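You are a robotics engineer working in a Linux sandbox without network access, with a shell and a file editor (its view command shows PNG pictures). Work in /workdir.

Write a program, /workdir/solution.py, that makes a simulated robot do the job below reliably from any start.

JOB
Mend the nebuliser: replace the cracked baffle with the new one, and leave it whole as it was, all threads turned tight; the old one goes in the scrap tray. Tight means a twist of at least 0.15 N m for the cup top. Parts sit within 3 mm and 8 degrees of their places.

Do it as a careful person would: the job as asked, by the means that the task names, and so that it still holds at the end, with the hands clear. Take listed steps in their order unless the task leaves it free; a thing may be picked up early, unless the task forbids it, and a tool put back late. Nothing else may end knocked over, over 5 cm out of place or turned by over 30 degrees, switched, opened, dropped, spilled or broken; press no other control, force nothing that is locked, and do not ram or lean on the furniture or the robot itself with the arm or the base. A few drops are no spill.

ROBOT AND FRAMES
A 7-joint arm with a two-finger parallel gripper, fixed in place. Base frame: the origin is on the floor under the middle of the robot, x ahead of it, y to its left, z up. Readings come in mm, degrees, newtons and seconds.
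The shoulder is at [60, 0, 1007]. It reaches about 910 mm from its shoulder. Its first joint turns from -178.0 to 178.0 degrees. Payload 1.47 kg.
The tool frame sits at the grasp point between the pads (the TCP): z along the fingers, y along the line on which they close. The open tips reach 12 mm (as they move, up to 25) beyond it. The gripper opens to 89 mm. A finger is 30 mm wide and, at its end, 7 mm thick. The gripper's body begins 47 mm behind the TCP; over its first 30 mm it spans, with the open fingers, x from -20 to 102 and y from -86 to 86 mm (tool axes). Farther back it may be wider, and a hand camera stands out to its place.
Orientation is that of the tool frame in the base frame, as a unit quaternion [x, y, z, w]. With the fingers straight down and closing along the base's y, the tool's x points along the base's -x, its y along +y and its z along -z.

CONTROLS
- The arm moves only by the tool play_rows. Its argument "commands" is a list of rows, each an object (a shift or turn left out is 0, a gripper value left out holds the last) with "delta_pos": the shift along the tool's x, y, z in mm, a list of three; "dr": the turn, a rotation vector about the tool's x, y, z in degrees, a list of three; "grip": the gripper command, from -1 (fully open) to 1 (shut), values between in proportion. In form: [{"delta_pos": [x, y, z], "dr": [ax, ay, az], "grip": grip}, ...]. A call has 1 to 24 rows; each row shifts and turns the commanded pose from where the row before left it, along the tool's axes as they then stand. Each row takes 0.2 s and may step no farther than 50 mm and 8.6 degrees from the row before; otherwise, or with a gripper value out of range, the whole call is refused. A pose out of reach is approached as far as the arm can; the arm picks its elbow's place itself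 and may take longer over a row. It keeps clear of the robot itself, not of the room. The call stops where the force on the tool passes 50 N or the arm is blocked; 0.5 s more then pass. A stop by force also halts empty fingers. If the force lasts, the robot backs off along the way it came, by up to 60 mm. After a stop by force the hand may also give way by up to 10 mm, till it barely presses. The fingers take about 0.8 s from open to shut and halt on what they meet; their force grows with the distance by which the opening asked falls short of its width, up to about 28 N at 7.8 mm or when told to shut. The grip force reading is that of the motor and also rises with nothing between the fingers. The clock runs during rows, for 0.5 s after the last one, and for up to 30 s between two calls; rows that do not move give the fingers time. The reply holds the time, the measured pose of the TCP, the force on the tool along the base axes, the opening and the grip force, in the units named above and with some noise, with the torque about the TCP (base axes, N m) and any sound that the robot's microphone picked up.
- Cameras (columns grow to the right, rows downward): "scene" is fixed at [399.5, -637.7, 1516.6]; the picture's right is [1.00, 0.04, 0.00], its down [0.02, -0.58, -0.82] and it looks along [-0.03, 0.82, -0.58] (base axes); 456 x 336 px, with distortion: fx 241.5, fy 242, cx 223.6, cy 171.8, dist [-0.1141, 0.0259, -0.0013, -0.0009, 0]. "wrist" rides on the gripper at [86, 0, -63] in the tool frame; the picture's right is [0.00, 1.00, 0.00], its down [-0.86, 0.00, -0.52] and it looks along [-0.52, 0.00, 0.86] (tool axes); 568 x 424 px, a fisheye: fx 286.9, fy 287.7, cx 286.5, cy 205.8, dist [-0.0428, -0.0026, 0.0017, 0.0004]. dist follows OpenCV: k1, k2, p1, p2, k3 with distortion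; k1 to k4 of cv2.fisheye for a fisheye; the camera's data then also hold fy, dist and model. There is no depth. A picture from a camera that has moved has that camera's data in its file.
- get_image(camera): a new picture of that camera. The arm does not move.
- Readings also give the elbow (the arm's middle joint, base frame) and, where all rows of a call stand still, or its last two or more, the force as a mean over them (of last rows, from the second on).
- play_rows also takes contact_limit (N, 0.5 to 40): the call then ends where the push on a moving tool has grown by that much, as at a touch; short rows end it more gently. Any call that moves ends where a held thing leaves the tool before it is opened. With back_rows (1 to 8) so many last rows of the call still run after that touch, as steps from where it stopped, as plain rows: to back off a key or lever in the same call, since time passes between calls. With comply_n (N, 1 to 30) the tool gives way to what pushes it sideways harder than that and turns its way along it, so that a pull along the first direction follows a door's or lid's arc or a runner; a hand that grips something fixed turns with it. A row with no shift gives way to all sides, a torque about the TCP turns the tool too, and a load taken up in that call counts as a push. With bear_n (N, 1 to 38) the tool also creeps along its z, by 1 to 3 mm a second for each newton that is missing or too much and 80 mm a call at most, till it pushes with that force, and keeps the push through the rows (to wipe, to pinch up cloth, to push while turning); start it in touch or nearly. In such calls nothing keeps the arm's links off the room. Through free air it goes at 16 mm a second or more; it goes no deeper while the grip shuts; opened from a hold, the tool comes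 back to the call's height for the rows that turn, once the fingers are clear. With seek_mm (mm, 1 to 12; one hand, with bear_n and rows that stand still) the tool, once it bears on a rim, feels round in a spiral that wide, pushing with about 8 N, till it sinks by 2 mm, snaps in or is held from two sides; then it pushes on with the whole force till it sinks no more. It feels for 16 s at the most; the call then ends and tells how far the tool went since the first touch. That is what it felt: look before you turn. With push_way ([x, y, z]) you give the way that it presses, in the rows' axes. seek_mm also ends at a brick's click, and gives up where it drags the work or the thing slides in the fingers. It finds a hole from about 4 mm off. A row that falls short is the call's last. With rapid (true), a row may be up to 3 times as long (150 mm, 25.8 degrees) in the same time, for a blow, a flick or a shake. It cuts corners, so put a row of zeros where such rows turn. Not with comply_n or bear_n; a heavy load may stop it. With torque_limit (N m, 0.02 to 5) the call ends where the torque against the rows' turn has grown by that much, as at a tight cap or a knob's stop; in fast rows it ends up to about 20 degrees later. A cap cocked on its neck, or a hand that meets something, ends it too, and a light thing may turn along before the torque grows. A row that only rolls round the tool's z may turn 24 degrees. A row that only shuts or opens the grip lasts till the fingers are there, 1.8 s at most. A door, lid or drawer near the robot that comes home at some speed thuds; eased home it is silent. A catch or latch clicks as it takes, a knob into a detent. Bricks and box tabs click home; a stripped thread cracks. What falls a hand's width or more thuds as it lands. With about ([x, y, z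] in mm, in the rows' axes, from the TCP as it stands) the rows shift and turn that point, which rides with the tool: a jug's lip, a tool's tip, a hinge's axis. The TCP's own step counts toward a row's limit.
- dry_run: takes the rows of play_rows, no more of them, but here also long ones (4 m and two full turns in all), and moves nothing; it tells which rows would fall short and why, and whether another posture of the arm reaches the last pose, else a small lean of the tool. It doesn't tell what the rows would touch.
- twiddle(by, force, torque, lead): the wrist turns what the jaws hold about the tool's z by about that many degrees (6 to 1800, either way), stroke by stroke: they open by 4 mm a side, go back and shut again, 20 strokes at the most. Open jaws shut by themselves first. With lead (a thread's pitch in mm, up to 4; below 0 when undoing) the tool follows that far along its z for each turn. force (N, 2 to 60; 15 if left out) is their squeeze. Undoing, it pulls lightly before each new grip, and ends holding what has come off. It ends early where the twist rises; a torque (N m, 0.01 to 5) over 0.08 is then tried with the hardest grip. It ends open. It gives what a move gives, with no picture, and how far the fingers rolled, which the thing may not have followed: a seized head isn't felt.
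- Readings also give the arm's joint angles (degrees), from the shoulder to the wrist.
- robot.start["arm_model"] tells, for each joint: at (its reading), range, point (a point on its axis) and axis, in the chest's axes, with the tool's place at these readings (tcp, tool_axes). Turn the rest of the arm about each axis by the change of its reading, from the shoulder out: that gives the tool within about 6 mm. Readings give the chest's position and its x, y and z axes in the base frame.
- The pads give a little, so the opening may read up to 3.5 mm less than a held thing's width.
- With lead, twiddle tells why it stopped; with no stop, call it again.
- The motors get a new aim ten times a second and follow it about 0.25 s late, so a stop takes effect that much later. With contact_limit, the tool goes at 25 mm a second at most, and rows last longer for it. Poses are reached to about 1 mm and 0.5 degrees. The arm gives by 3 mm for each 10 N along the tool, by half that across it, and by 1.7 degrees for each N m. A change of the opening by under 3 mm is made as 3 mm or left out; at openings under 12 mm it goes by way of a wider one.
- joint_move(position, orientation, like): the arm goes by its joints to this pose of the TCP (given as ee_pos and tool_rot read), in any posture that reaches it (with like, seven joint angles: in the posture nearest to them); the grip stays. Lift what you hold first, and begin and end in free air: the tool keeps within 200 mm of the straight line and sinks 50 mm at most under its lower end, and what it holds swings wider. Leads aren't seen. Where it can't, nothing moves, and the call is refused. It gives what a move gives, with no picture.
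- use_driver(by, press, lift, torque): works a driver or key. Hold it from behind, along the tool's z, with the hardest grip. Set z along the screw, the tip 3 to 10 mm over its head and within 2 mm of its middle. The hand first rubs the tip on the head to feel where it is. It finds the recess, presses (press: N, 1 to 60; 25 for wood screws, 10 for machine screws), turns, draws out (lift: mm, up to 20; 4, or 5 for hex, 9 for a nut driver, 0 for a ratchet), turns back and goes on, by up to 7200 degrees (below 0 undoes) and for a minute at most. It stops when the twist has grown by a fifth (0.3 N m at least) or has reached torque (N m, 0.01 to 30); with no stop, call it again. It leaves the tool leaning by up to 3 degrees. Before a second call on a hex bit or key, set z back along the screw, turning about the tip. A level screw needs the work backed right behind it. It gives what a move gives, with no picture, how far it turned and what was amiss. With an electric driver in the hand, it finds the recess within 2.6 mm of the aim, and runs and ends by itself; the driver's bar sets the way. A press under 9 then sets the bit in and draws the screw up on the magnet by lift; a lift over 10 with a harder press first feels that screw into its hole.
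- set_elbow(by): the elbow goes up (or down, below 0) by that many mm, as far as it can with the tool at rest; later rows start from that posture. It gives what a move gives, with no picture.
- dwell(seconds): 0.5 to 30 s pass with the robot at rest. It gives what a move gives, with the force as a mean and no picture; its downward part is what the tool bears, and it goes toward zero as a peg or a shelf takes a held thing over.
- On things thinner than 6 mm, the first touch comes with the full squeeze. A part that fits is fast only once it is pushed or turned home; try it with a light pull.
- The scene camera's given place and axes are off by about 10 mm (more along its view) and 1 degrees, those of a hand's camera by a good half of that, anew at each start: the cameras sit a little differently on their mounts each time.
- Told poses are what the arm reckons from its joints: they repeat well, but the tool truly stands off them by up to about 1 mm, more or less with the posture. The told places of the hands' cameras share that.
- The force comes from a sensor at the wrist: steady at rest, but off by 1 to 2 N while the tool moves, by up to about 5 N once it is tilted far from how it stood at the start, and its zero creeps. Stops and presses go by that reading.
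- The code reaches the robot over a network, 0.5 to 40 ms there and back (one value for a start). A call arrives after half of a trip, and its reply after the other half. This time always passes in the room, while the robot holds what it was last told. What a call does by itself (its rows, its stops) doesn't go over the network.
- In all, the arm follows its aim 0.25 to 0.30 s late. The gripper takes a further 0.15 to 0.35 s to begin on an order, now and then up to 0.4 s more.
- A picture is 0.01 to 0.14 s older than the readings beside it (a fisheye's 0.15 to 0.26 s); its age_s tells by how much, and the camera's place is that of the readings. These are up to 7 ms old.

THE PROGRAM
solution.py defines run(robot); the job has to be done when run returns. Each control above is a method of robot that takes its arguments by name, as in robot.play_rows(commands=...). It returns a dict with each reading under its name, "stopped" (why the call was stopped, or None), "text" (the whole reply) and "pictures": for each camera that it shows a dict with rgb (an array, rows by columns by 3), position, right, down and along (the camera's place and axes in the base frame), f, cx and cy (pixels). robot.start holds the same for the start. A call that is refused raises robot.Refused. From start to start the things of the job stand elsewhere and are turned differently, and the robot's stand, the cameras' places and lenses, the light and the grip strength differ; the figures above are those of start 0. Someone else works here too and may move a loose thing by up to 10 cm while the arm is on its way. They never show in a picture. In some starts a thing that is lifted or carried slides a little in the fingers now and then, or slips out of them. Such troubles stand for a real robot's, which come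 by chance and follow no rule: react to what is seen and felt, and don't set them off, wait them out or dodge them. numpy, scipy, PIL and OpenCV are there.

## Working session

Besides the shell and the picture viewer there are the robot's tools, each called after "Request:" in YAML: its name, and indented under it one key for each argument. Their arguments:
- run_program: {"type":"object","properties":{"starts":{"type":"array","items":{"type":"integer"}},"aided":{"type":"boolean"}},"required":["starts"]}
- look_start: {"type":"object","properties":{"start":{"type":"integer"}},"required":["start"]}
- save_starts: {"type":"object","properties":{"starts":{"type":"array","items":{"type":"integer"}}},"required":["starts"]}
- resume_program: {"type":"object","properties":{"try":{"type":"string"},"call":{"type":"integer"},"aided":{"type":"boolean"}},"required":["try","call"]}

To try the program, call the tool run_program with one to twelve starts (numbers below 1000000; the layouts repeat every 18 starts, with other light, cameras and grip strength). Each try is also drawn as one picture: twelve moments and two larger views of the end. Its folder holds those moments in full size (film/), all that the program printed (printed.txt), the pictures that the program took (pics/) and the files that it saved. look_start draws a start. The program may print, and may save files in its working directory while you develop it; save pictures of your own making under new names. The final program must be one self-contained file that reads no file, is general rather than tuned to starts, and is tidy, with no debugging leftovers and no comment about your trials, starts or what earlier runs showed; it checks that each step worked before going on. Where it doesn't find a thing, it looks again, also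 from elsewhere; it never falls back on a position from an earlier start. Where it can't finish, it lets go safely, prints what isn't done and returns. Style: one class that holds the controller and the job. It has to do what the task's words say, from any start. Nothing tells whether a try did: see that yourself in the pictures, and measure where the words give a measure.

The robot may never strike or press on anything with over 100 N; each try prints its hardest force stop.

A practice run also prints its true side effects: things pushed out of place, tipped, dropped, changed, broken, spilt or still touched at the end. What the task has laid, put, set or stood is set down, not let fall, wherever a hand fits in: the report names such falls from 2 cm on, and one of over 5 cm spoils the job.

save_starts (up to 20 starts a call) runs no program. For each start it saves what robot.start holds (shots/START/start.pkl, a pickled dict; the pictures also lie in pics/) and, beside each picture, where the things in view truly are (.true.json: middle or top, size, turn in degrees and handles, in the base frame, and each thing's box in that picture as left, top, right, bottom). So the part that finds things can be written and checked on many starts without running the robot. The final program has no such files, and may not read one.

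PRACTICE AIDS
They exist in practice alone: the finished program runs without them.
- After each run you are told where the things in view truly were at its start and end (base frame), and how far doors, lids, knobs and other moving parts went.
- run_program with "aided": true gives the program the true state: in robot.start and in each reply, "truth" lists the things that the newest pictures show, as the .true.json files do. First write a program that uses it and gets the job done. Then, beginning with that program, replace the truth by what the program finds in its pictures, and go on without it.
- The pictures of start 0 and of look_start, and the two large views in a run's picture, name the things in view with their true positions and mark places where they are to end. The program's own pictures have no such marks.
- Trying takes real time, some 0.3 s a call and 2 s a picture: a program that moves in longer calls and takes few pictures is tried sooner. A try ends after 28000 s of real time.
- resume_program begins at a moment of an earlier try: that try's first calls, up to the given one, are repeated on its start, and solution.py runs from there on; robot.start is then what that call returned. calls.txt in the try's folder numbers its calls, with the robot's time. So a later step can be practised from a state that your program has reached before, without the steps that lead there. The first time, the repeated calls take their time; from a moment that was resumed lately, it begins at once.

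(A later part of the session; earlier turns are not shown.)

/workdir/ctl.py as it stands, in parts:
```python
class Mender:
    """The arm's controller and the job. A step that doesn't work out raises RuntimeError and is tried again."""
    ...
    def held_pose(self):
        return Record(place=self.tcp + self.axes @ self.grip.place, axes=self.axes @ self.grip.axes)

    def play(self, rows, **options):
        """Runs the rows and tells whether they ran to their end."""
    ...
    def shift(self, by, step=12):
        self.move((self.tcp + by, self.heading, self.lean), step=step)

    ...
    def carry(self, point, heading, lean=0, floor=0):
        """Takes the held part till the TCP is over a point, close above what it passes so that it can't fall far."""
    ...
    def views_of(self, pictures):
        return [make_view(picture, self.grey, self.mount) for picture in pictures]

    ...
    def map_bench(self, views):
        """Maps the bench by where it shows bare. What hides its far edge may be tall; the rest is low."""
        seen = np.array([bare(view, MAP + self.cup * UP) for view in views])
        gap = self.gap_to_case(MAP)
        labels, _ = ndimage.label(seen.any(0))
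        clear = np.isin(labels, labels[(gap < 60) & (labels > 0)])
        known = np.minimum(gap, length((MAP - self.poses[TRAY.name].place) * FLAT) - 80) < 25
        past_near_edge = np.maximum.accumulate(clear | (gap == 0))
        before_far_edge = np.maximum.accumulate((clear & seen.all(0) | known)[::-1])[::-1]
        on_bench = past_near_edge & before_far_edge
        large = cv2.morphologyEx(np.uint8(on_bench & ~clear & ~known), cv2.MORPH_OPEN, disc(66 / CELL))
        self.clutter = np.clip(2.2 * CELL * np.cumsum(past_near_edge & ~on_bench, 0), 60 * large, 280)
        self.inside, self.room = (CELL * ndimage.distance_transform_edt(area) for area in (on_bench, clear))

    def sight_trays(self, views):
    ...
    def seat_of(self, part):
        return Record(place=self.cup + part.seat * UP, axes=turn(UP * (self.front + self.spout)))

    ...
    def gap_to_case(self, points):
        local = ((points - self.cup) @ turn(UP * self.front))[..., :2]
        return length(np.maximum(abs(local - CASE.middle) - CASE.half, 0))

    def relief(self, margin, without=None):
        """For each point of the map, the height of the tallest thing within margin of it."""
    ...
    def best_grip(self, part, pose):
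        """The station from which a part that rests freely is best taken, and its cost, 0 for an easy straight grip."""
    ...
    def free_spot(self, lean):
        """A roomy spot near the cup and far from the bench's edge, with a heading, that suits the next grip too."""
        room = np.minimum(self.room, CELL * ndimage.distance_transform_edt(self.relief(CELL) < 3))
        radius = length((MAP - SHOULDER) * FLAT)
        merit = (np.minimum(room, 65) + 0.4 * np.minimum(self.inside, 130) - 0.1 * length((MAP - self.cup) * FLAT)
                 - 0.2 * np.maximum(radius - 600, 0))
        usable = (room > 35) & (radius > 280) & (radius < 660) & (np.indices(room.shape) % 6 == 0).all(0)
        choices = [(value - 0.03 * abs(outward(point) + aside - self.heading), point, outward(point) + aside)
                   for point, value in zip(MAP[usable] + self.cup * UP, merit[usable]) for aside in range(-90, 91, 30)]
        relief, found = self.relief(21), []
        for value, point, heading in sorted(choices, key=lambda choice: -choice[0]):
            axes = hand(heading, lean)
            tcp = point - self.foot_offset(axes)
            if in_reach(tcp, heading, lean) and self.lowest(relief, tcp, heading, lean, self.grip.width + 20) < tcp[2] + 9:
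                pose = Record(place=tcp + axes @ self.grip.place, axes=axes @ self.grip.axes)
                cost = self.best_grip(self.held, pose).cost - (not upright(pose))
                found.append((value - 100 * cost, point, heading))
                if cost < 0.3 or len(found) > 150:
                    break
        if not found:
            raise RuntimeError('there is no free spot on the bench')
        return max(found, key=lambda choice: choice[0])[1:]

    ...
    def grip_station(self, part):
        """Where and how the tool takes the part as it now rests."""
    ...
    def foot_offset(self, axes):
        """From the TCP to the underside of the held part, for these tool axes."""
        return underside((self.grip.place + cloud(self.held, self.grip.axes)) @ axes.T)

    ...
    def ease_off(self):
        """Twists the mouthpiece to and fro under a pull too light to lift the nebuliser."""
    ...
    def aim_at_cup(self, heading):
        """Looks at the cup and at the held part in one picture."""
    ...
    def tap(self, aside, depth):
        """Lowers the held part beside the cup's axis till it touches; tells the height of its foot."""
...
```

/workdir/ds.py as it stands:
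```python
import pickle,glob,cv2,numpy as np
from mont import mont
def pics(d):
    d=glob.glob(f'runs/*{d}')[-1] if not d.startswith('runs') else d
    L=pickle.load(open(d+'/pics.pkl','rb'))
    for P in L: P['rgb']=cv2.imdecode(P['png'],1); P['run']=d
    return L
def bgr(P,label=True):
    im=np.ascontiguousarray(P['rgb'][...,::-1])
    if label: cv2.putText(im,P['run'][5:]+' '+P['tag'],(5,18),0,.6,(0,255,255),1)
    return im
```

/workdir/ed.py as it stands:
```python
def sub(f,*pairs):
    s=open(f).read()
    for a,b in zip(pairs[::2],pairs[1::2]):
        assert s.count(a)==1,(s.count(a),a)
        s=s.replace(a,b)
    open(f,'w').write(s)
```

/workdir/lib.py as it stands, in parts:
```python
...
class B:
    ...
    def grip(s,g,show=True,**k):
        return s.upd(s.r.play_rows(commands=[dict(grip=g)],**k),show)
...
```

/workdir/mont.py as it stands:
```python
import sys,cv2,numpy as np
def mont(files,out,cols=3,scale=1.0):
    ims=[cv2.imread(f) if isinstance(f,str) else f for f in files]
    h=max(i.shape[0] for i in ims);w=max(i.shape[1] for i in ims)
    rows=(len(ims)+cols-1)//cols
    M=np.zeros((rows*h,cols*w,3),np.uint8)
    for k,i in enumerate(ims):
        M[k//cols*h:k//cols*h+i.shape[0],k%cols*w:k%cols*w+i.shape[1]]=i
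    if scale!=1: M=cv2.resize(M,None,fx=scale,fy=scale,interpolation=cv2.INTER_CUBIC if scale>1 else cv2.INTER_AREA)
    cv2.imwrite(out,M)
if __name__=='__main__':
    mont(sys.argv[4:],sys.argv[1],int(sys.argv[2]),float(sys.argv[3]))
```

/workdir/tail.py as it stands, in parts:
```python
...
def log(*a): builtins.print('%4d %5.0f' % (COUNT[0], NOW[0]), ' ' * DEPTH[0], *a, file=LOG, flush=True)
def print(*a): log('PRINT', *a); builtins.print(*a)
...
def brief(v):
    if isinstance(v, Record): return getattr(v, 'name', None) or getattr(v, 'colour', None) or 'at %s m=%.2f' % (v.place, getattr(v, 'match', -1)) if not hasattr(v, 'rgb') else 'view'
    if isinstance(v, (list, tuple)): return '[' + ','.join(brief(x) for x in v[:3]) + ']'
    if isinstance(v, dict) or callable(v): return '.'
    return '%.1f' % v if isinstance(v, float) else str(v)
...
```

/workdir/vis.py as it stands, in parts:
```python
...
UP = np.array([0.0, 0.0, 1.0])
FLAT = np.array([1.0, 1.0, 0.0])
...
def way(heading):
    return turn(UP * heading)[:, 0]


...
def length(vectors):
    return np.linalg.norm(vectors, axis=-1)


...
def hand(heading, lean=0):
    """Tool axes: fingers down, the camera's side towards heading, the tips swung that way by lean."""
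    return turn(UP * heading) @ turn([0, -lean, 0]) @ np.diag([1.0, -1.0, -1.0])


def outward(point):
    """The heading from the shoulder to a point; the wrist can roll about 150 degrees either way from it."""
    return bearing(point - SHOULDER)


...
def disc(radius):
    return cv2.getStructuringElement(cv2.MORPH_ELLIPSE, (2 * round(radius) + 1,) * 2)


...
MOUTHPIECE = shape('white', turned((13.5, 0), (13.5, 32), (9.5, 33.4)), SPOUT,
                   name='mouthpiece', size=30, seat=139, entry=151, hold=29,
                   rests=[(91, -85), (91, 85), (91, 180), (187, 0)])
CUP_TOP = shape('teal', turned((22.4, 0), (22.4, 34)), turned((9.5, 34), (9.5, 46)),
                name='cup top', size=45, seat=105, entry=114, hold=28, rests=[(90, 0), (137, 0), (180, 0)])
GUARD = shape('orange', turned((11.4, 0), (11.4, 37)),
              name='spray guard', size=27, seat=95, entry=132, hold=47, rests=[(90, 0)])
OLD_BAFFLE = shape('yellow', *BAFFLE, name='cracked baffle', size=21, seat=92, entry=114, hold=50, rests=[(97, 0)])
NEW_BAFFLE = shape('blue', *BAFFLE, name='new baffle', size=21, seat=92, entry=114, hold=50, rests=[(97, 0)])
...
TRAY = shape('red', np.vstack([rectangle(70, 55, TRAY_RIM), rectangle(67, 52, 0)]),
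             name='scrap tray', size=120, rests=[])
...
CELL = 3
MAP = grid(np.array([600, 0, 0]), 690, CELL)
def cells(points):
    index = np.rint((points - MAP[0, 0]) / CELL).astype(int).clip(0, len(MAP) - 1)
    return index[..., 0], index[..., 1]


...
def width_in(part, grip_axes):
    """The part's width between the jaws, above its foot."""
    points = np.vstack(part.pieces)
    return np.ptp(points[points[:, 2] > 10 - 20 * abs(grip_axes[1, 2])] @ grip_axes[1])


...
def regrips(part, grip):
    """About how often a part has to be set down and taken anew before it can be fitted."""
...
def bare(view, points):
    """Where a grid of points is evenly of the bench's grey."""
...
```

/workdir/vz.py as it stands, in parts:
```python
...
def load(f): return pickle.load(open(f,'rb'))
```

```bash
cd /workdir && cat > t_map.py <<'E'
from ds import *
import sys,time
exec(open('vis.py').read()+open('ctl.py').read())
np.set_printoptions(precision=0,suppress=True)
def mender(d):
    L=pics(d); S=pickle.load(open(L[0]['run']+'/state.pkl','rb'))
    m=Mender(Record(start=dict(ee_pos=[500,0,1000],tool_rot=[1,0,0,0],width=27)))
    K=L[0]['known']['loan nebuliser']
    m.cup=np.array(K['centre'])*FLAT+36*way(K['yaw'])+740*UP; m.front=K['yaw']-90; m.grey=S['grey']; m.mount=S['mount']
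    for p in (MOUTHPIECE,CUP_TOP,GUARD,OLD_BAFFLE): m.poses[p.name]=m.seat_of(p)
    V=m.views_of(L[:2]); assert m.sight_trays(V); m.map_bench(V)
    return m,L
if __name__=='__main__':
  ims=[]
  for d in sorted([x for a in sys.argv[1:] for x in glob.glob(f'runs/{a}*')],key=lambda d:int(d.split('start')[1])%18):
    m,L=mender(d); out=[]; t=time.time()
    for p in (MOUTHPIECE,CUP_TOP,GUARD):
        pt,h,l=m.grip_station(p); A=hand(h,l); pose=m.poses[p.name]
        m.held=p; m.grip=Record(place=(pose.place-pt)@A,axes=A.T@pose.axes); m.grip.width=width_in(p,m.grip.axes)
        m.reading.update(ee_pos=pt,tool_rot=Rotation.from_matrix(hand(h+280*(p is CUP_TOP))).as_quat(),width=m.grip.width)
        s,h2=m.free_spot(0); A=hand(h2); m.poses[p.name]=Record(place=s-m.foot_offset(A)+A@m.grip.place,axes=A@m.grip.axes); m.held=None
        out.append((regrips(p,m.grip),int(length((s-m.cup))),int(m.inside[cells(s)]),int(h2-outward(s))))
    print(d[5:],'%.2f'%m.poses['scrap tray'].match,out,[round(float(m.best_grip(p,m.poses[p.name]).cost),2) for p in (MOUTHPIECE,CUP_TOP,GUARD,NEW_BAFFLE)],'%.1fs'%(time.time()-t))
    r=m.relief(3); im=np.dstack([np.clip(r,0,255),np.clip(r*3,0,255),np.clip(r*3,0,255)]); im[...,0]+=np.clip(m.room,0,60)*2*(r==0); im[...,2]+=(m.inside==0)*80*(r==0)
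    ims.append(im.astype(np.uint8)[::-1,::-1][60:380])
  mont(ims,'pics/m.png',cols=5,scale=.7)
E
python3 t_map.py 018 019
```

```text
018_start0 0.71 [(0, 158, 117, 30), (0, 247, 117, 90), (0, 348, 117, 0)] [0.03, 0.0, 0.0, 0.0] 1.6s
019_start19 0.90 [(0, 215, 126, 0), (0, 170, 106, 90), (0, 295, 126, 0)] [0.0, 0.0, 0.0, 0.0] 1.6s
019_start20 0.95 [(0, 170, 117, 30), (0, 199, 111, 60), (0, 260, 135, 60)] [0.03, 0.0, 0.0, 0.0] 1.6s
018_start3 0.69 [(0, 208, 117, -30), (0, 176, 99, 90), (0, 285, 99, 30)] [0.03, 0.0, 0.0, 0.0] 1.6s
018_start4 0.88 [(0, 166, 102, 30), (0, 360, 160, 89), (0, 221, 87, -30)] [0.03, 0.0, 0.0, 0.0] 1.6s
019_start23 0.83 [(0, 155, 165, 0), (0, 160, 162, 60), (0, 220, 144, 0)] [0.0, 0.0, 0.0, 0.0] 1.6s
019_start24 0.84 [(0, 214, 114, -60), (0, 154, 104, 90), (0, 374, 135, -60)] [0.06, 0.0, 0.0, 0.0] 1.6s
019_start25 0.87 [(0, 152, 123, 30), (0, 231, 138, 90), (0, 145, 105, 60)] [0.03, 0.0, 0.0, 0.0] 1.7s
018_start8 0.89 [(0, 229, 123, -30), (0, 318, 141, 90), (0, 394, 153, -30)] [0.03, 0.0, 0.0, 0.0] 1.7s
019_start27 0.95 [(0, 138, 120, 0), (0, 233, 135, 90), (0, 323, 135, -60)] [0.0, 0.0, 0.0, 0.0] 1.6s
019_start28 0.83 [(0, 165, 123, 0), (0, 161, 123, 90), (0, 214, 138, -30)] [0.0, 0.0, 0.0, 0.0] 1.6s
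019_start29 0.90 [(0, 170, 135, 0), (0, 198, 135, 90), (0, 236, 135, 30)] [0.0, 0.0, 0.0, 0.0] 1.6s
018_start12 0.82 [(0, 156, 117, 0), (0, 219, 101, 90), (0, 146, 64, 0)] [0.0, 0.04, 0.0, 0.0] 1.6s
018_start13 0.96 [(0, 210, 123, 0), (0, 420, 144, 90), (0, 160, 69, 30)] [0.0, 0.0, 0.0, 0.0] 1.6s
019_start32 0.62 [(0, 172, 120, 30), (0, 160, 101, 90), (0, 155, 102, 0)] [0.03, 0.0, 0.0, 0.0] 1.6s
019_start33 0.89 [(0, 143, 123, 0), (0, 227, 104, 90), (0, 372, 141, -60)] [0.0, 0.0, 0.0, 0.0] 1.6s
019_start34 0.87 [(0, 229, 112, 0), (0, 347, 132, 90), (0, 171, 81, 30)] [0.0, 0.0, 0.0, 0.0] 1.5s
019_start35 0.85 [(0, 170, 144, 30), (0, 163, 127, 90), (0, 216, 100, 0)] [0.03, 0.0, 0.0, 0.06] 1.5s
```

View /workdir/pics/m.png

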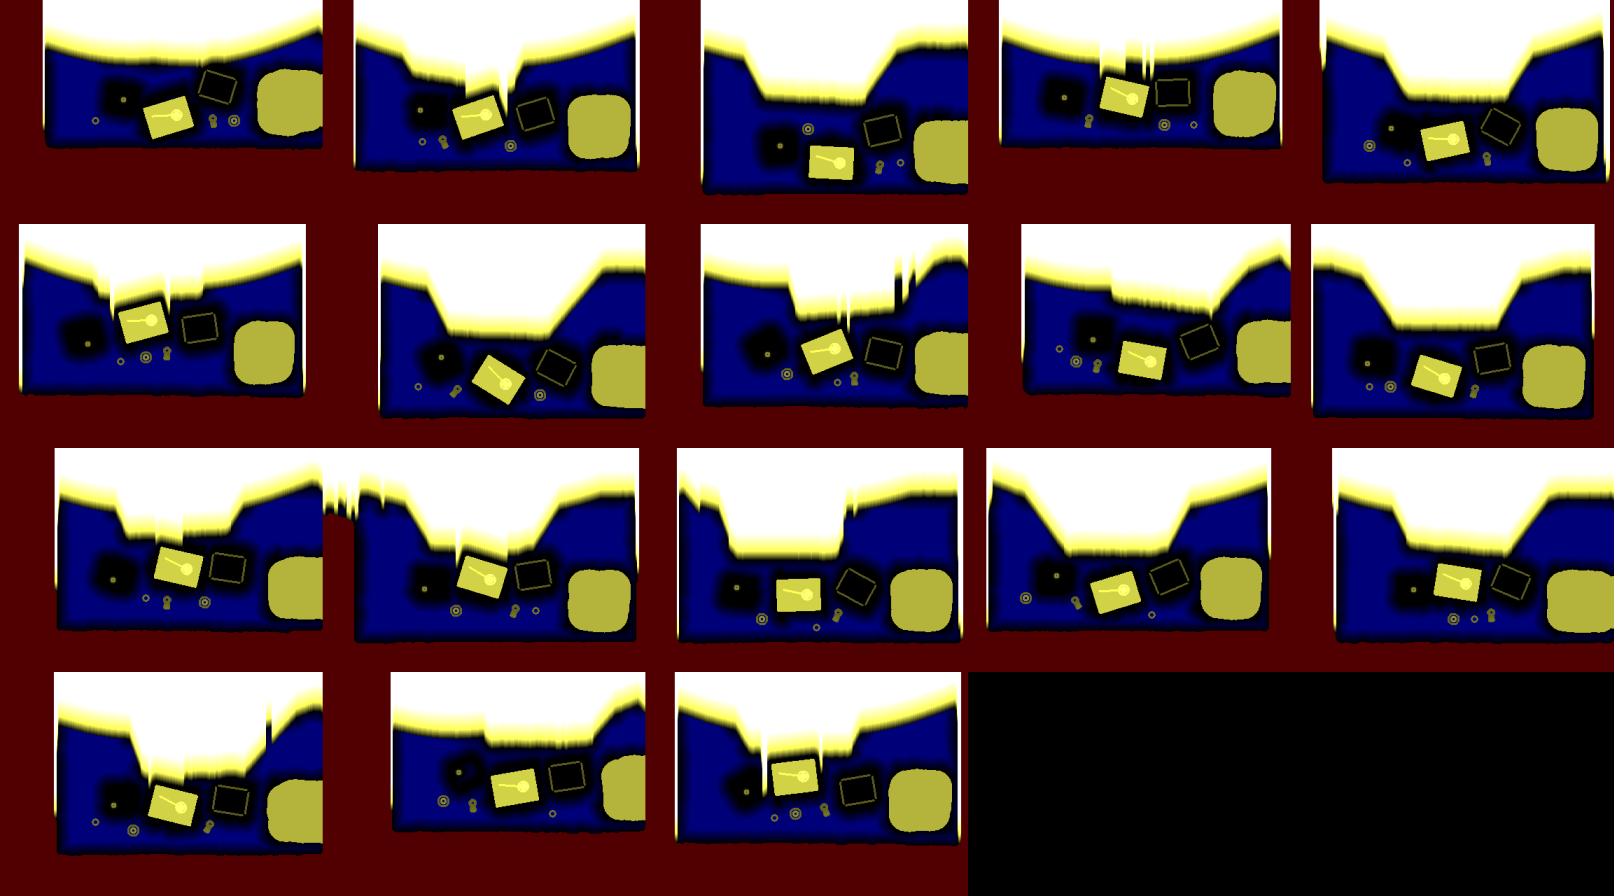

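```bash
cd /workdir && python3 - <<'E'
from ed import sub
s=open('ctl.py').read()
i=s.index("        seen = np.array([bare("); j=s.index("        self.clutter = np.clip")
s=s[:i]+'''        gap = self.gap_to_case(MAP)
        labels, _ = ndimage.label(np.any([bare(view, MAP + self.cup * UP) for view in views], 0))
        clear = np.isin(labels, labels[(gap < 50) & (labels > 0)])
        known = np.minimum(gap, length((MAP - self.poses[TRAY.name].place) * FLAT) - 70) < 20
        low = cv2.erode(cv2.dilate(np.uint8(clear | known), disc(66 / CELL)), disc(54 / CELL)) > 0
        past_near_edge = np.maximum.accumulate(low)
        on_bench = past_near_edge & np.maximum.accumulate(low[::-1])[::-1]
'''+s[j:]
open('ctl.py','w').write(s)
sub('ctl.py',"60 * large, 280)","60 * (on_bench & ~low), 280)",
"np.minimum(room, 65) + 0.4 * np.minimum(self.inside, 130) - 0.1 * length","np.minimum(room, 55) + 0.4 * np.minimum(self.inside, 135) - 0.16 * length","(room > 35) &","(room > 30) &")
E
python3 t_map.py 018 019; cat vis.py ctl.py tail.py > solution.py
```

```text
018_start0 0.71 [(0, 138, 147, 30), (0, 211, 131, 90), (0, 212, 93, 0)] [0.13, 0.04, 0.0, 0.0] 1.5s
019_start19 0.90 [(0, 156, 136, 30), (0, 215, 138, 90), (0, 152, 102, 30)] [0.03, 0.04, 0.0, 0.0] 1.7s
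019_start20 0.95 [(0, 152, 148, 30), (0, 146, 117, 60), (0, 176, 126, 0)] [0.03, 0.0, 0.0, 0.0] 1.7s
018_start3 0.69 [(0, 201, 147, -30), (0, 176, 111, 90), (0, 159, 78, -30)] [0.03, 0.0, 0.0, 0.0] 1.7s
018_start4 0.88 [(0, 158, 132, 30), (0, 205, 99, 90), (0, 149, 81, 30)] [0.03, 0.06, 0.0, 0.0] 1.7s
019_start23 0.83 [(0, 140, 193, 30), (0, 186, 156, 90), (0, 148, 210, 30)] [0.13, 0.02, 0.0, 0.0] 1.7s
019_start24 0.84 [(0, 132, 132, -30), (0, 212, 144, 90), (0, 171, 90, -60)] [0.03, 0.04, 0.0, 0.0] 1.6s
019_start25 0.87 [(0, 143, 135, 90), (0, 223, 168, 90), (0, 163, 99, 30)] [0.09, 0.0, 0.0, 0.0] 1.6s
018_start8 0.89 [(0, 229, 135, -30), (0, 141, 105, 60), (0, 145, 105, 0)] [0.03, 0.02, 0.0, 0.0] 1.7s
019_start27 0.95 [(0, 138, 132, 0), (0, 216, 147, 90), (0, 207, 132, 0)] [0.1, 0.02, 0.0, 0.0] 1.7s
019_start28 0.83 [(0, 147, 135, 0), (0, 156, 135, 90), (0, 167, 156, 30)] [0.1, 0.0, 0.02, 0.0] 1.7s
019_start29 0.90 [(0, 159, 147, 30), (0, 173, 147, 90), (0, 152, 129, -30)] [0.03, 0.0, 0.0, 0.0] 1.7s
018_start12 0.82 [(0, 156, 129, 0), (0, 211, 130, 90), (0, 176, 145, 59)] [0.0, 0.04, 0.06, 0.0] 1.7s
018_start13 0.96 [(0, 210, 135, 0), (0, 149, 99, 90), (0, 186, 141, 60)] [0.1, 0.02, 0.06, 0.0] 1.7s
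019_start32 0.62 [(0, 159, 150, 30), (0, 150, 129, 30), (0, 138, 132, 0)] [0.03, 0.0, 0.0, 0.0] 1.7s
019_start33 0.89 [(0, 143, 135, 0), (0, 220, 134, 90), (0, 214, 120, 30)] [0.0, 0.02, 0.0, 0.0] 1.7s
019_start34 0.87 [(0, 160, 111, 60), (0, 224, 141, 90), (0, 237, 114, 60)] [0.06, 0.0, 0.0, 0.0] 1.7s
019_start35 0.85 [(0, 142, 156, 30), (0, 155, 174, 90), (0, 174, 138, 0)] [0.13, 0.0, 0.0, 0.0] 1.7s
```

View /workdir/pics/m.png

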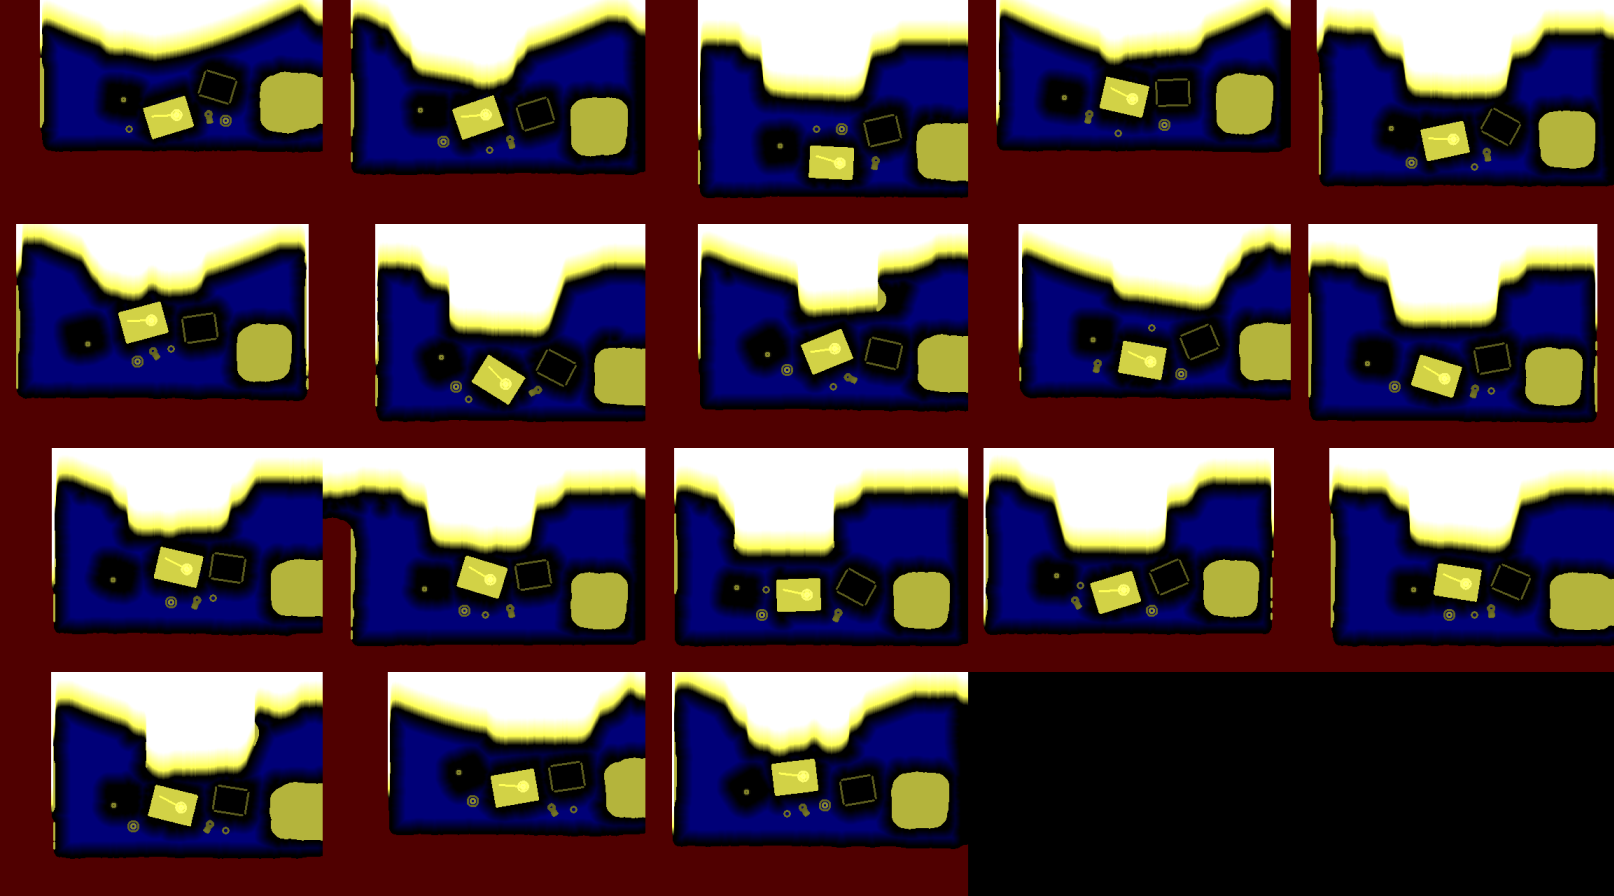

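Request:
run_program:
  starts: [24,27,29,33,3,20]
  aided: true

```text
start 24: the program ran to its end; ended at 481 s after 314 calls; force stops 0; side effects: none; picture: runs/020_start24/film.png
truly, at the start (base frame, mm): loan nebuliser middle [444.0, -62.0, 797.0], turned -122.0 degrees; new baffle middle [538.0, 184.0, 764.0], turned -32.0 degrees; cup top middle [425.0, -92.0, 868.0], turned -122.0 degrees; mouthpiece middle [415.0, -85.0, 898.0], turned -122.0 degrees; scrap tray inside top [495.0, -310.0, 744.0], turned -118.0 degrees; white spares tray middle [522.0, 178.0, 744.0], turned -67.0 degrees
truly, at the end (base frame, mm): loan nebuliser middle [443.0, -63.0, 797.0], turned -123.0 degrees; cup top middle [424.0, -92.0, 868.0], turned 135.0 degrees; mouthpiece middle [414.0, -86.0, 898.0], turned -121.0 degrees; cracked baffle middle [492.0, -306.0, 764.0], turned -104.0 degrees; scrap tray inside top [495.0, -310.0, 744.0], turned -118.0 degrees; scrap tray middle [495.0, -310.0, 755.0], turned -118.0 degrees
The nebuliser is mended.

start 27: the program ran to its end; ended at 448 s after 280 calls; force stops 0; side effects: none; picture: runs/020_start27/film.png
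truly, at the start (base frame, mm): loan nebuliser middle [459.0, 67.0, 797.0], turned -107.0 degrees; new baffle middle [510.0, 365.0, 764.0], turned -25.0 degrees; cup top middle [448.0, 34.0, 868.0], turned -107.0 degrees; mouthpiece middle [437.0, 37.0, 898.0], turned -107.0 degrees; scrap tray inside top [536.0, -173.0, 744.0], turned -79.0 degrees
truly, at the end (base frame, mm): loan nebuliser middle [459.0, 66.0, 797.0], turned -108.0 degrees; cup top middle [448.0, 33.0, 868.0], turned 82.0 degrees; mouthpiece middle [436.0, 36.0, 898.0], turned -106.0 degrees; cracked baffle middle [534.0, -170.0, 764.0], turned -100.0 degrees; scrap tray inside top [536.0, -173.0, 744.0], turned -79.0 degrees; scrap tray middle [536.0, -173.0, 755.0], turned -79.0 degrees
The nebuliser is mended.

start 29: the program ran to its end; ended at 431 s after 267 calls; force stops 0; side effects: none; picture: runs/020_start29/film.png
truly, at the start (base frame, mm): loan nebuliser middle [558.0, 8.0, 797.0], turned -107.0 degrees; new baffle middle [504.0, 255.0, 764.0], turned 93.0 degrees; cup top middle [548.0, -25.0, 868.0], turned -107.0 degrees; mouthpiece middle [536.0, -22.0, 898.0], turned -107.0 degrees; scrap tray inside top [569.0, -212.0, 744.0], turned -81.0 degrees; green t-shirt middle [447.0, -463.0, 792.0], its own corners (two of the hem, then the upper outer ends) [[557.0, -438.0, 795.0], [554.0, -514.0, 789.0], [475.0, -530.0, 791.0], [478.0, -401.0, 792.0]], the middle of its top edge [559.0, -461.0, 791.0], 28% lying open; folded green t-shirt middle [466.0, -460.0, 771.0], turned -89.0 degrees; folded green t-shirt middle [465.0, -468.0, 750.0], turned -91.0 degrees
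truly, at the end (base frame, mm): loan nebuliser middle [558.0, 8.0, 797.0], turned -107.0 degrees; cup top middle [547.0, -25.0, 868.0], turned 101.0 degrees; mouthpiece middle [536.0, -22.0, 898.0], turned -105.0 degrees; cracked baffle middle [567.0, -210.0, 764.0], turned -112.0 degrees; scrap tray inside top [569.0, -212.0, 744.0], turned -81.0 degrees; scrap tray middle [569.0, -212.0, 755.0], turned -81.0 degrees; white spares tray middle [532.0, 220.0, 744.0], turned -93.0 degrees; nebuliser leaflet middle [774.0, 10.0, 873.0], turned -93.0 degrees
The nebuliser is mended.

start 33: the program ran to its end; ended at 426 s after 279 calls; force stops 0; side effects: none; picture: runs/020_start33/film.png
truly, at the start (base frame, mm): loan nebuliser middle [539.0, -50.0, 797.0], turned -104.0 degrees; new baffle middle [538.0, 202.0, 764.0], turned -17.0 degrees; cup top middle [531.0, -84.0, 868.0], turned -104.0 degrees; mouthpiece middle [519.0, -81.0, 898.0], turned -104.0 degrees; scrap tray inside top [562.0, -300.0, 744.0], turned -99.0 degrees; scrap tray middle [562.0, -300.0, 755.0], turned -99.0 degrees
truly, at the end (base frame, mm): loan nebuliser middle [538.0, -50.0, 797.0], turned -105.0 degrees; cup top middle [529.0, -83.0, 868.0], turned 125.0 degrees; mouthpiece middle [517.0, -81.0, 898.0], turned -103.0 degrees; cracked baffle middle [560.0, -299.0, 764.0], turned -122.0 degrees; scrap tray inside top [562.0, -300.0, 744.0], turned -99.0 degrees; scrap tray middle [562.0, -300.0, 755.0], turned -99.0 degrees; white spares tray middle [568.0, 165.0, 744.0], turned -91.0 degrees; nebuliser leaflet middle [770.0, -141.0, 873.0], turned -90.0 degrees
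The nebuliser is mended.

start 3: the program ran to its end; ended at 450 s after 288 calls; force stops 1, the hardest at 51 N; side effects: none; picture: runs/020_start3/film.png
truly, at the start (base frame, mm): loan nebuliser middle [695.0, 22.0, 797.0], turned -103.0 degrees; new baffle middle [694.0, 281.0, 764.0], turned -98.0 degrees; cup top middle [688.0, -12.0, 868.0], turned -103.0 degrees; mouthpiece middle [676.0, -9.0, 898.0], turned -103.0 degrees; scrap tray inside top [717.0, -186.0, 744.0], turned -88.0 degrees
truly, at the end (base frame, mm): loan nebuliser middle [695.0, 22.0, 797.0], turned -103.0 degrees; cup top middle [687.0, -12.0, 868.0], turned 106.0 degrees; mouthpiece middle [675.0, -10.0, 898.0], turned -101.0 degrees; cracked baffle middle [716.0, -185.0, 764.0], turned -106.0 degrees; scrap tray inside top [717.0, -186.0, 744.0], turned -88.0 degrees; scrap tray middle [717.0, -186.0, 755.0], turned -88.0 degrees; white spares tray middle [694.0, 281.0, 744.0], turned -98.0 degrees
The nebuliser is mended.

start 20: the program ran to its end; ended at 439 s after 262 calls; force stops 0; side effects: none; picture: runs/020_start20/film.png
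truly, at the start (base frame, mm): loan nebuliser middle [414.0, -106.0, 797.0], turned -93.0 degrees; new baffle middle [485.0, 113.0, 764.0], turned -84.0 degrees; cup top middle [413.0, -141.0, 868.0], turned -93.0 degrees; mouthpiece middle [400.0, -140.0, 898.0], turned -93.0 degrees; scrap tray inside top [552.0, -327.0, 744.0], turned -77.0 degrees; green t-shirt middle [447.0, -563.0, 792.0], its own corners (two of the hem, then the upper outer ends) [[557.0, -538.0, 795.0], [554.0, -614.0, 789.0], [475.0, -630.0, 791.0], [478.0, -501.0, 792.0]], the middle of its top edge [559.0, -561.0, 791.0], 28% lying open; folded green t-shirt middle [466.0, -560.0, 771.0], turned -89.0 degrees; folded green t-shirt middle [465.0, -568.0, 750.0], turned -91.0 degrees; scrap tray middle [552.0, -327.0, 755.0], turned -77.0 degrees
truly, at the end (base frame, mm): loan nebuliser middle [414.0, -106.0, 797.0], turned -93.0 degrees; cup top middle [412.0, -141.0, 868.0], turned 126.0 degrees; mouthpiece middle [400.0, -140.0, 898.0], turned -92.0 degrees; cracked baffle middle [550.0, -325.0, 764.0], turned -124.0 degrees; scrap tray inside top [552.0, -327.0, 744.0], turned -77.0 degrees; white spares tray middle [485.0, 113.0, 744.0], turned -84.0 degrees
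The nebuliser is mended.
```

```bash
cd /workdir && cat > summ.py <<'E'
import sys,glob,re,numpy as np
for d in sorted(x for a in sys.argv[1:] for x in glob.glob(f'runs/{a}*')):
    T=open(d+'/log.txt').read()
    taps=[b.count('< tap') for b in T.split('> insert')[1:]]
    sp=[float(x) for x in re.findall(r'< spot .* = [\d.]+ at .*? m=([\d.]+)',T)]
    fg=re.findall(r'follow_grip view = None \[(.*?)\] m=([\d.]+)',T)
    J=np.array([[int(v) for v in x.split()] for x in re.findall(r'> (?:pick|set_down) .*?\[([-\d ]+)\]',T)] or [[0]*7])
    print(d[5:],'taps',taps,'spot min',min(sp or [0]),'grip z',[round(float(a.split()[2])) for a,b in fg],'m',min([b for a,b in fg] or [0]),'J3/5',abs(J).max(0)[[2,4]],'ready',T.count('> get_ready'),'seek',T.count('> seek'),'moved',sorted(set(re.findall(r'MOVED ([a-z ]+) \[',T))),'tq',re.findall(r'([\d.]+)\]\n',''.join(l+'\n' for l in T.split('\n') if 'screw_tight' in l)),re.findall(r'Trouble: (.*)',T)[:4])
E
python3 summ.py 020; grep -n "tap\|MOVED\|aim_at\|follow" runs/020_start24/log.txt | cut -c1-150 | tail -32; grep -n "put_on\|take_off\|scrap \|> park\|> insert" runs/020_start29/log.txt runs/020_start27/log.txt | cut -c1-90
```

```text
020_start20 taps [1, 1, 2, 2] spot min 0.81 grip z [29, 28, 47, 51, 50, 47, 27, 30] m 0.83 J3/5 [42 24] ready 4 seek 0 moved [] tq ['0.48'] []
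020_start24 taps [1, 1, 5, 5] spot min 0.77 grip z [29, 28, 47, 49, 50, 47, 28, 29] m 0.73 J3/5 [41 10] ready 2 seek 1 moved [] tq ['0.34'] []
020_start27 taps [1, 1, 4, 2] spot min 0.64 grip z [29, 28, 46, 49, 49, 47, 28, 29] m 0.89 J3/5 [17  8] ready 1 seek 1 moved [] tq ['0.43'] []
020_start29 taps [1, 1, 2, 2] spot min 0.68 grip z [29, 28, 48, 49, 50, 46, 27, 28] m 0.92 J3/5 [36 10] ready 3 seek 0 moved [] tq ['0.39'] []
020_start3 taps [1, 1, 2, 2] spot min 0.81 grip z [29, 29, 47, 50, 50, 47, 29, 29] m 0.94 J3/5 [24 15] ready 2 seek 1 moved [] tq ['0.39'] []
020_start33 taps [1, 1, 2, 2] spot min 0.68 grip z [27, 28, 48, 49, 50, 47, 27, 29] m 0.75 J3/5 [28 13] ready 1 seek 0 moved [] tq ['0.34'] []
28:  50    84     < follow_grip view = None [-0.3 -0.  29.1] m=0.73 err [ 0.  -0.3  0.1] tilt 2/1 yaw 0
45:  83   147     < follow_grip view = None [ 0.3  0.  28.3] m=0.84 err [ 0.1 -0.3  0.8] tilt 0/1
60: 101   178     < follow_grip view = None [ 0.1 -0.  46.8] m=1.00 err [ 0.4 -0.3  0.2] tilt 0/0
73: 118   203    < follow_grip view = None [ 0.1  0.  48.8] m=0.83 err [ 0.8 -0.7  0.8] tilt 0/1
86: 136   232     < follow_grip view = None [ 0.3  0.1 50.2] m=1.00 err [-0.3 -0.  -0.1] tilt 0/1
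87: 136   232    < aim_at_cup -32.2 = None cup [424.2 -91.5 740. ] front 148.8 err [ 0.2  1.  -0. ] 0.8
88: 143   242    < tap [ 0. -0.  0.] 88 = 91.9 [-0.3  0.5 91.9] [-0.1, -0.3, 0.4]
202: 172   289     < follow_grip view = None [ 0.5  0.  46.6] m=1.00 err [ 0.2 -0.   0.2] tilt 0/0
203: 172   289    < aim_at_cup -31.6 = None cup [424.1 -91.4 740. ] front 148.7 err [ 0.2  1.1 -0. ] 0.7
204: 178   299    < tap [ 0. -0.  0.] 91 = 95.4 [-0.2 -0.1 95.4] [-0.2, 0.1, 0.4]
216: 194   328     < follow_grip view = None [ 0.2 -0.  28.1] m=0.98 err [ 0.  -0.   0.9] tilt 0/0
217: 194   328    < aim_at_cup 125.9 = None cup [425.  -91.7 740. ] front 147.8 err [ 1.1  0.8 -0. ] -0.2
218: 200   335    < tap [-2.6 -1.9  0. ] 105 = 114.6 [ -2.3  -1.8 114.6] [-0.1, -0.1, 0.1]
219: 205   340    < tap [-0.  0.  0.] 101 = 114.7 [  0.5   0.3 114.7] [-0.1, 0.0, -0.1]
220: 210   345    < tap [-0.7  1.   0. ] 101 = 114.6 [ -0.2   0.9 114.6] [0.2, 0.0, -0.1]
221: 215   349    < tap [-1.2 -0.1  0. ] 101 = 114.2 [ -0.8  -0.  114.2] [1.4, 0.0, -0.9]
222: 220   354    < tap [-0.5 -1.1  0. ] 101 = 111.2 [ -0.4  -0.3 111.2] [0.5, 0.2, 0.3]
237: 276   427     < follow_grip view = None [-0.6  0.  28.9] m=0.87 err [ 0.3 -0.2  0.4] tilt 0/0 yaw -1
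238: 276   427    < aim_at_cup -32.6 = None cup [424.5 -92.5 740. ] front 148.7 err [ 1.1  0.7 -0. ] 1.7
239: 279   432    < tap [1.7 2.7 0. ] 139 = 151.1 [  2.1   2.7 151.1] [0.4, -0.1, 0.0]
240: 283   436    < tap [ 0. -0.  0.] 135 = 150.6 [  0.   -0.  150.6] [0.3, 0.2, -0.1]
241: 288   440    < tap [ 1.  -0.6  0. ] 135 = 150.8 [  1.   -0.4 150.8] [0.2, 0.0, 0.1]
242: 290   443    < tap [1.1 0.6 0. ] 135 = 150.8 [  1.1   0.5 150.8] [0.3, 0.0, 0.2]
243: 295   447    < tap [0.  1.2 0. ] 135 = 149.2 [ -0.4   0.6 149.2] [-0.1, -0.1, 0.1]
runs/020_start29/log.txt:12:  25    42  > take_off mouthpiece 
runs/020_start29/log.txt:22:  43    70   > park 
runs/020_start29/log.txt:28:  51    84  > take_off cup top 
runs/020_start29/log.txt:39:  78   136   > park 
runs/020_start29/log.txt:45:  86   150  > take_off spray guard 
runs/020_start29/log.txt:54:  96   166   > park 
runs/020_start29/log.txt:60: 104   179  > scrap cracked baffle 
runs/020_start29/log.txt:68: 114   196   < spot scrap tray = 4.1 at [ 570.6 -211.7  739.5]
runs/020_start29/log.txt:73: 121   203   < spot scrap tray = 0.8 at [ 569.9 -212.   739.5]
runs/020_start29/log.txt:74: 121   203  > put_on new baffle 
runs/020_start29/log.txt:82: 127   215   > insert -17.1 
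runs/020_start29/log.txt:88: 140   240  > put_on spray guard 
runs/020_start29/log.txt:96: 147   252   > insert -16.1 
runs/020_start29/log.txt:102: 160   276  > put_on cup top 
runs/020_start29/log.txt:110: 170   290   > insert 137.0 
runs/020_start29/log.txt:120: 228   368  > put_on mouthpiece 
runs/020_start29/log.txt:128: 236   378   > insert -17.1 
runs/020_start27/log.txt:12:  25    42  > take_off mouthpiece 
runs/020_start27/log.txt:21:  41    67   > park 
runs/020_start27/log.txt:27:  49    80  > take_off cup top 
runs/020_start27/log.txt:37:  72   126   > park 
runs/020_start27/log.txt:43:  80   140  > take_off spray guard 
runs/020_start27/log.txt:52:  91   157   > park 
runs/020_start27/log.txt:58:  99   171  > scrap cracked baffle 
runs/020_start27/log.txt:66: 109   188   < spot scrap tray = 4.0 at [ 538.1 -173.2  739.9]
runs/020_start27/log.txt:71: 116   195   < spot scrap tray = 0.2 at [ 538.1 -173.3  739.9]
runs/020_start27/log.txt:72: 116   195  > put_on new baffle 
runs/020_start27/log.txt:187: 139   228   > insert -17.4 
runs/020_start27/log.txt:193: 152   254  > put_on spray guard 
runs/020_start27/log.txt:201: 159   266   > insert -16.2 
runs/020_start27/log.txt:207: 173   292  > put_on cup top 
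runs/020_start27/log.txt:215: 181   305   > insert 144.8 
runs/020_start27/log.txt:227: 243   386  > put_on mouthpiece 
runs/020_start27/log.txt:235: 250   397   > insert -17.2 
```

```bash
cd /workdir && python3 - <<'E'
from ed import sub
sub('tail.py',"    if isinstance(v, dict) or callable(v)","    if isinstance(v, dict) or callable(v) or np.size(v) > 12")
E
cat > mkjob.py <<'E'
import sys,pickle,base64,zlib,numpy as np
# mkjob.py jobfile [run whose state is embedded]
s=open('vis.py').read()+open('ctl.py').read()+open('tail.py').read()
if len(sys.argv)>2:
    S=pickle.load(open(f'runs/{sys.argv[2]}/state.pkl','rb'))
    for k in ('inside','room','clutter'): S[k]=np.clip(S[k],0,255).astype(np.uint8)
    s+='import base64, zlib\nSTATE = pickle.loads(zlib.decompress(base64.b64decode(%r)))\n'%base64.b64encode(zlib.compress(pickle.dumps(S)))
    s+='def restore(m):\n    m.__dict__.update(STATE)\n    for k in ("inside","room","clutter"): setattr(m,k,STATE[k]*1.0)\n'
open('solution.py','w').write(s+open(sys.argv[1]).read())
E
cat > j_seek.py <<'E'
def job(m):
    restore(m)
    part = CUP_TOP if m.reading['width'] > 40 else MOUTHPIECE
    m.poses.pop('mouthpiece')
    m.held, m.grip = part, Record(place=np.array([0, 0, part.hold * 1.0]), axes=np.diag([-1., 1, -1]), width=m.reading['width'])
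    h = m.heading
    m.aim_at_cup(h)
    m.carry(m.cup, h)
    for r, a in ((1.5, 0), (1.5, 120), (1.5, 240), (2.5, 60), (2.5, 180), (2.5, 300), (0, 0)):
        m.tap(r * way(a), part.seat)
        t = m.reading['time']
        m.play([{}] * 4, bear_n=6, seek_mm=4)
        log('RESULT', r, a, m.held_pose.place - m.cup, m.reading['ft_force'], m.reading['time'] - t)
        if part is MOUTHPIECE: m.ease_off()
        m.shift(5 * UP)
        m.aim_at_cup(h)
        m.carry(m.cup, h)
E
python3 mkjob.py j_seek.py 020_start24; grep -n "^19[3-5]\|^27[5-7]" runs/020_start24/calls.txt | cut -c1-100; head -3 runs/020_start24/calls.txt | cut -c1-150
```

```text
193:193 328.1 s play_rows
194:194 328.1 s get_image
195:195 329.8 s play_rows
275:275 427.4 s play_rows
276:276 427.4 s get_image
277:277 429.0 s play_rows
1 3.5 s joint_move
2 5.6 s play_rows
3 5.6 s get_image
```

Request:
resume_program:
  try: "020_start24"
  call: 193
  aided: true

```text
start 24: the program ran to its end; ended at 445 s after 63 calls; force stops 0; side effects: nb top is still touched; picture: runs/021_start24/film.png
truly, at the start (base frame, mm): loan nebuliser middle [444.0, -62.0, 797.0], turned -122.0 degrees; new baffle middle [538.0, 184.0, 764.0], turned -32.0 degrees; cup top middle [425.0, -92.0, 868.0], turned -122.0 degrees; mouthpiece middle [415.0, -85.0, 898.0], turned -122.0 degrees; scrap tray inside top [495.0, -310.0, 744.0], turned -118.0 degrees; white spares tray middle [522.0, 178.0, 744.0], turned -67.0 degrees
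truly, at the end (base frame, mm): loan nebuliser middle [433.0, -66.0, 797.0], turned -131.0 degrees; spray guard middle [410.0, -91.0, 853.0], turned 179.0 degrees; cup top middle [411.0, -93.0, 911.0], turned 141.0 degrees; mouthpiece middle [378.0, -220.0, 759.0], turned -137.0 degrees; scrap tray middle [495.0, -310.0, 755.0], turned -118.0 degrees; nebuliser leaflet middle [734.0, -64.0, 873.0], turned -93.0 degrees; white spares tray middle [522.0, 178.0, 744.0], turned -67.0 degrees
```

Request:
resume_program:
  try: "020_start24"
  call: 275
  aided: true

```text
start 24: the program ran to its end; ended at 593 s after 81 calls; force stops 0; side effects: nb mouth is still touched; picture: runs/022_start24/film.png
truly, at the start (base frame, mm): loan nebuliser middle [444.0, -62.0, 797.0], turned -122.0 degrees; new baffle middle [538.0, 184.0, 764.0], turned -32.0 degrees; cup top middle [425.0, -92.0, 868.0], turned -122.0 degrees; mouthpiece middle [415.0, -85.0, 898.0], turned -122.0 degrees; scrap tray inside top [495.0, -310.0, 744.0], turned -118.0 degrees; white spares tray middle [522.0, 178.0, 744.0], turned -67.0 degrees
truly, at the end (base frame, mm): loan nebuliser middle [444.0, -67.0, 797.0], turned -125.0 degrees; cup top middle [424.0, -95.0, 868.0], turned 132.0 degrees; mouthpiece middle [412.0, -91.0, 926.0], turned -108.0 degrees; cracked baffle middle [492.0, -306.0, 764.0], turned -104.0 degrees; scrap tray inside top [495.0, -310.0, 744.0], turned -118.0 degrees; scrap tray middle [495.0, -310.0, 755.0], turned -118.0 degrees; nebuliser leaflet middle [734.0, -64.0, 873.0], turned -93.0 degrees; white spares tray middle [522.0, 178.0, 744.0], turned -67.0 degrees
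```

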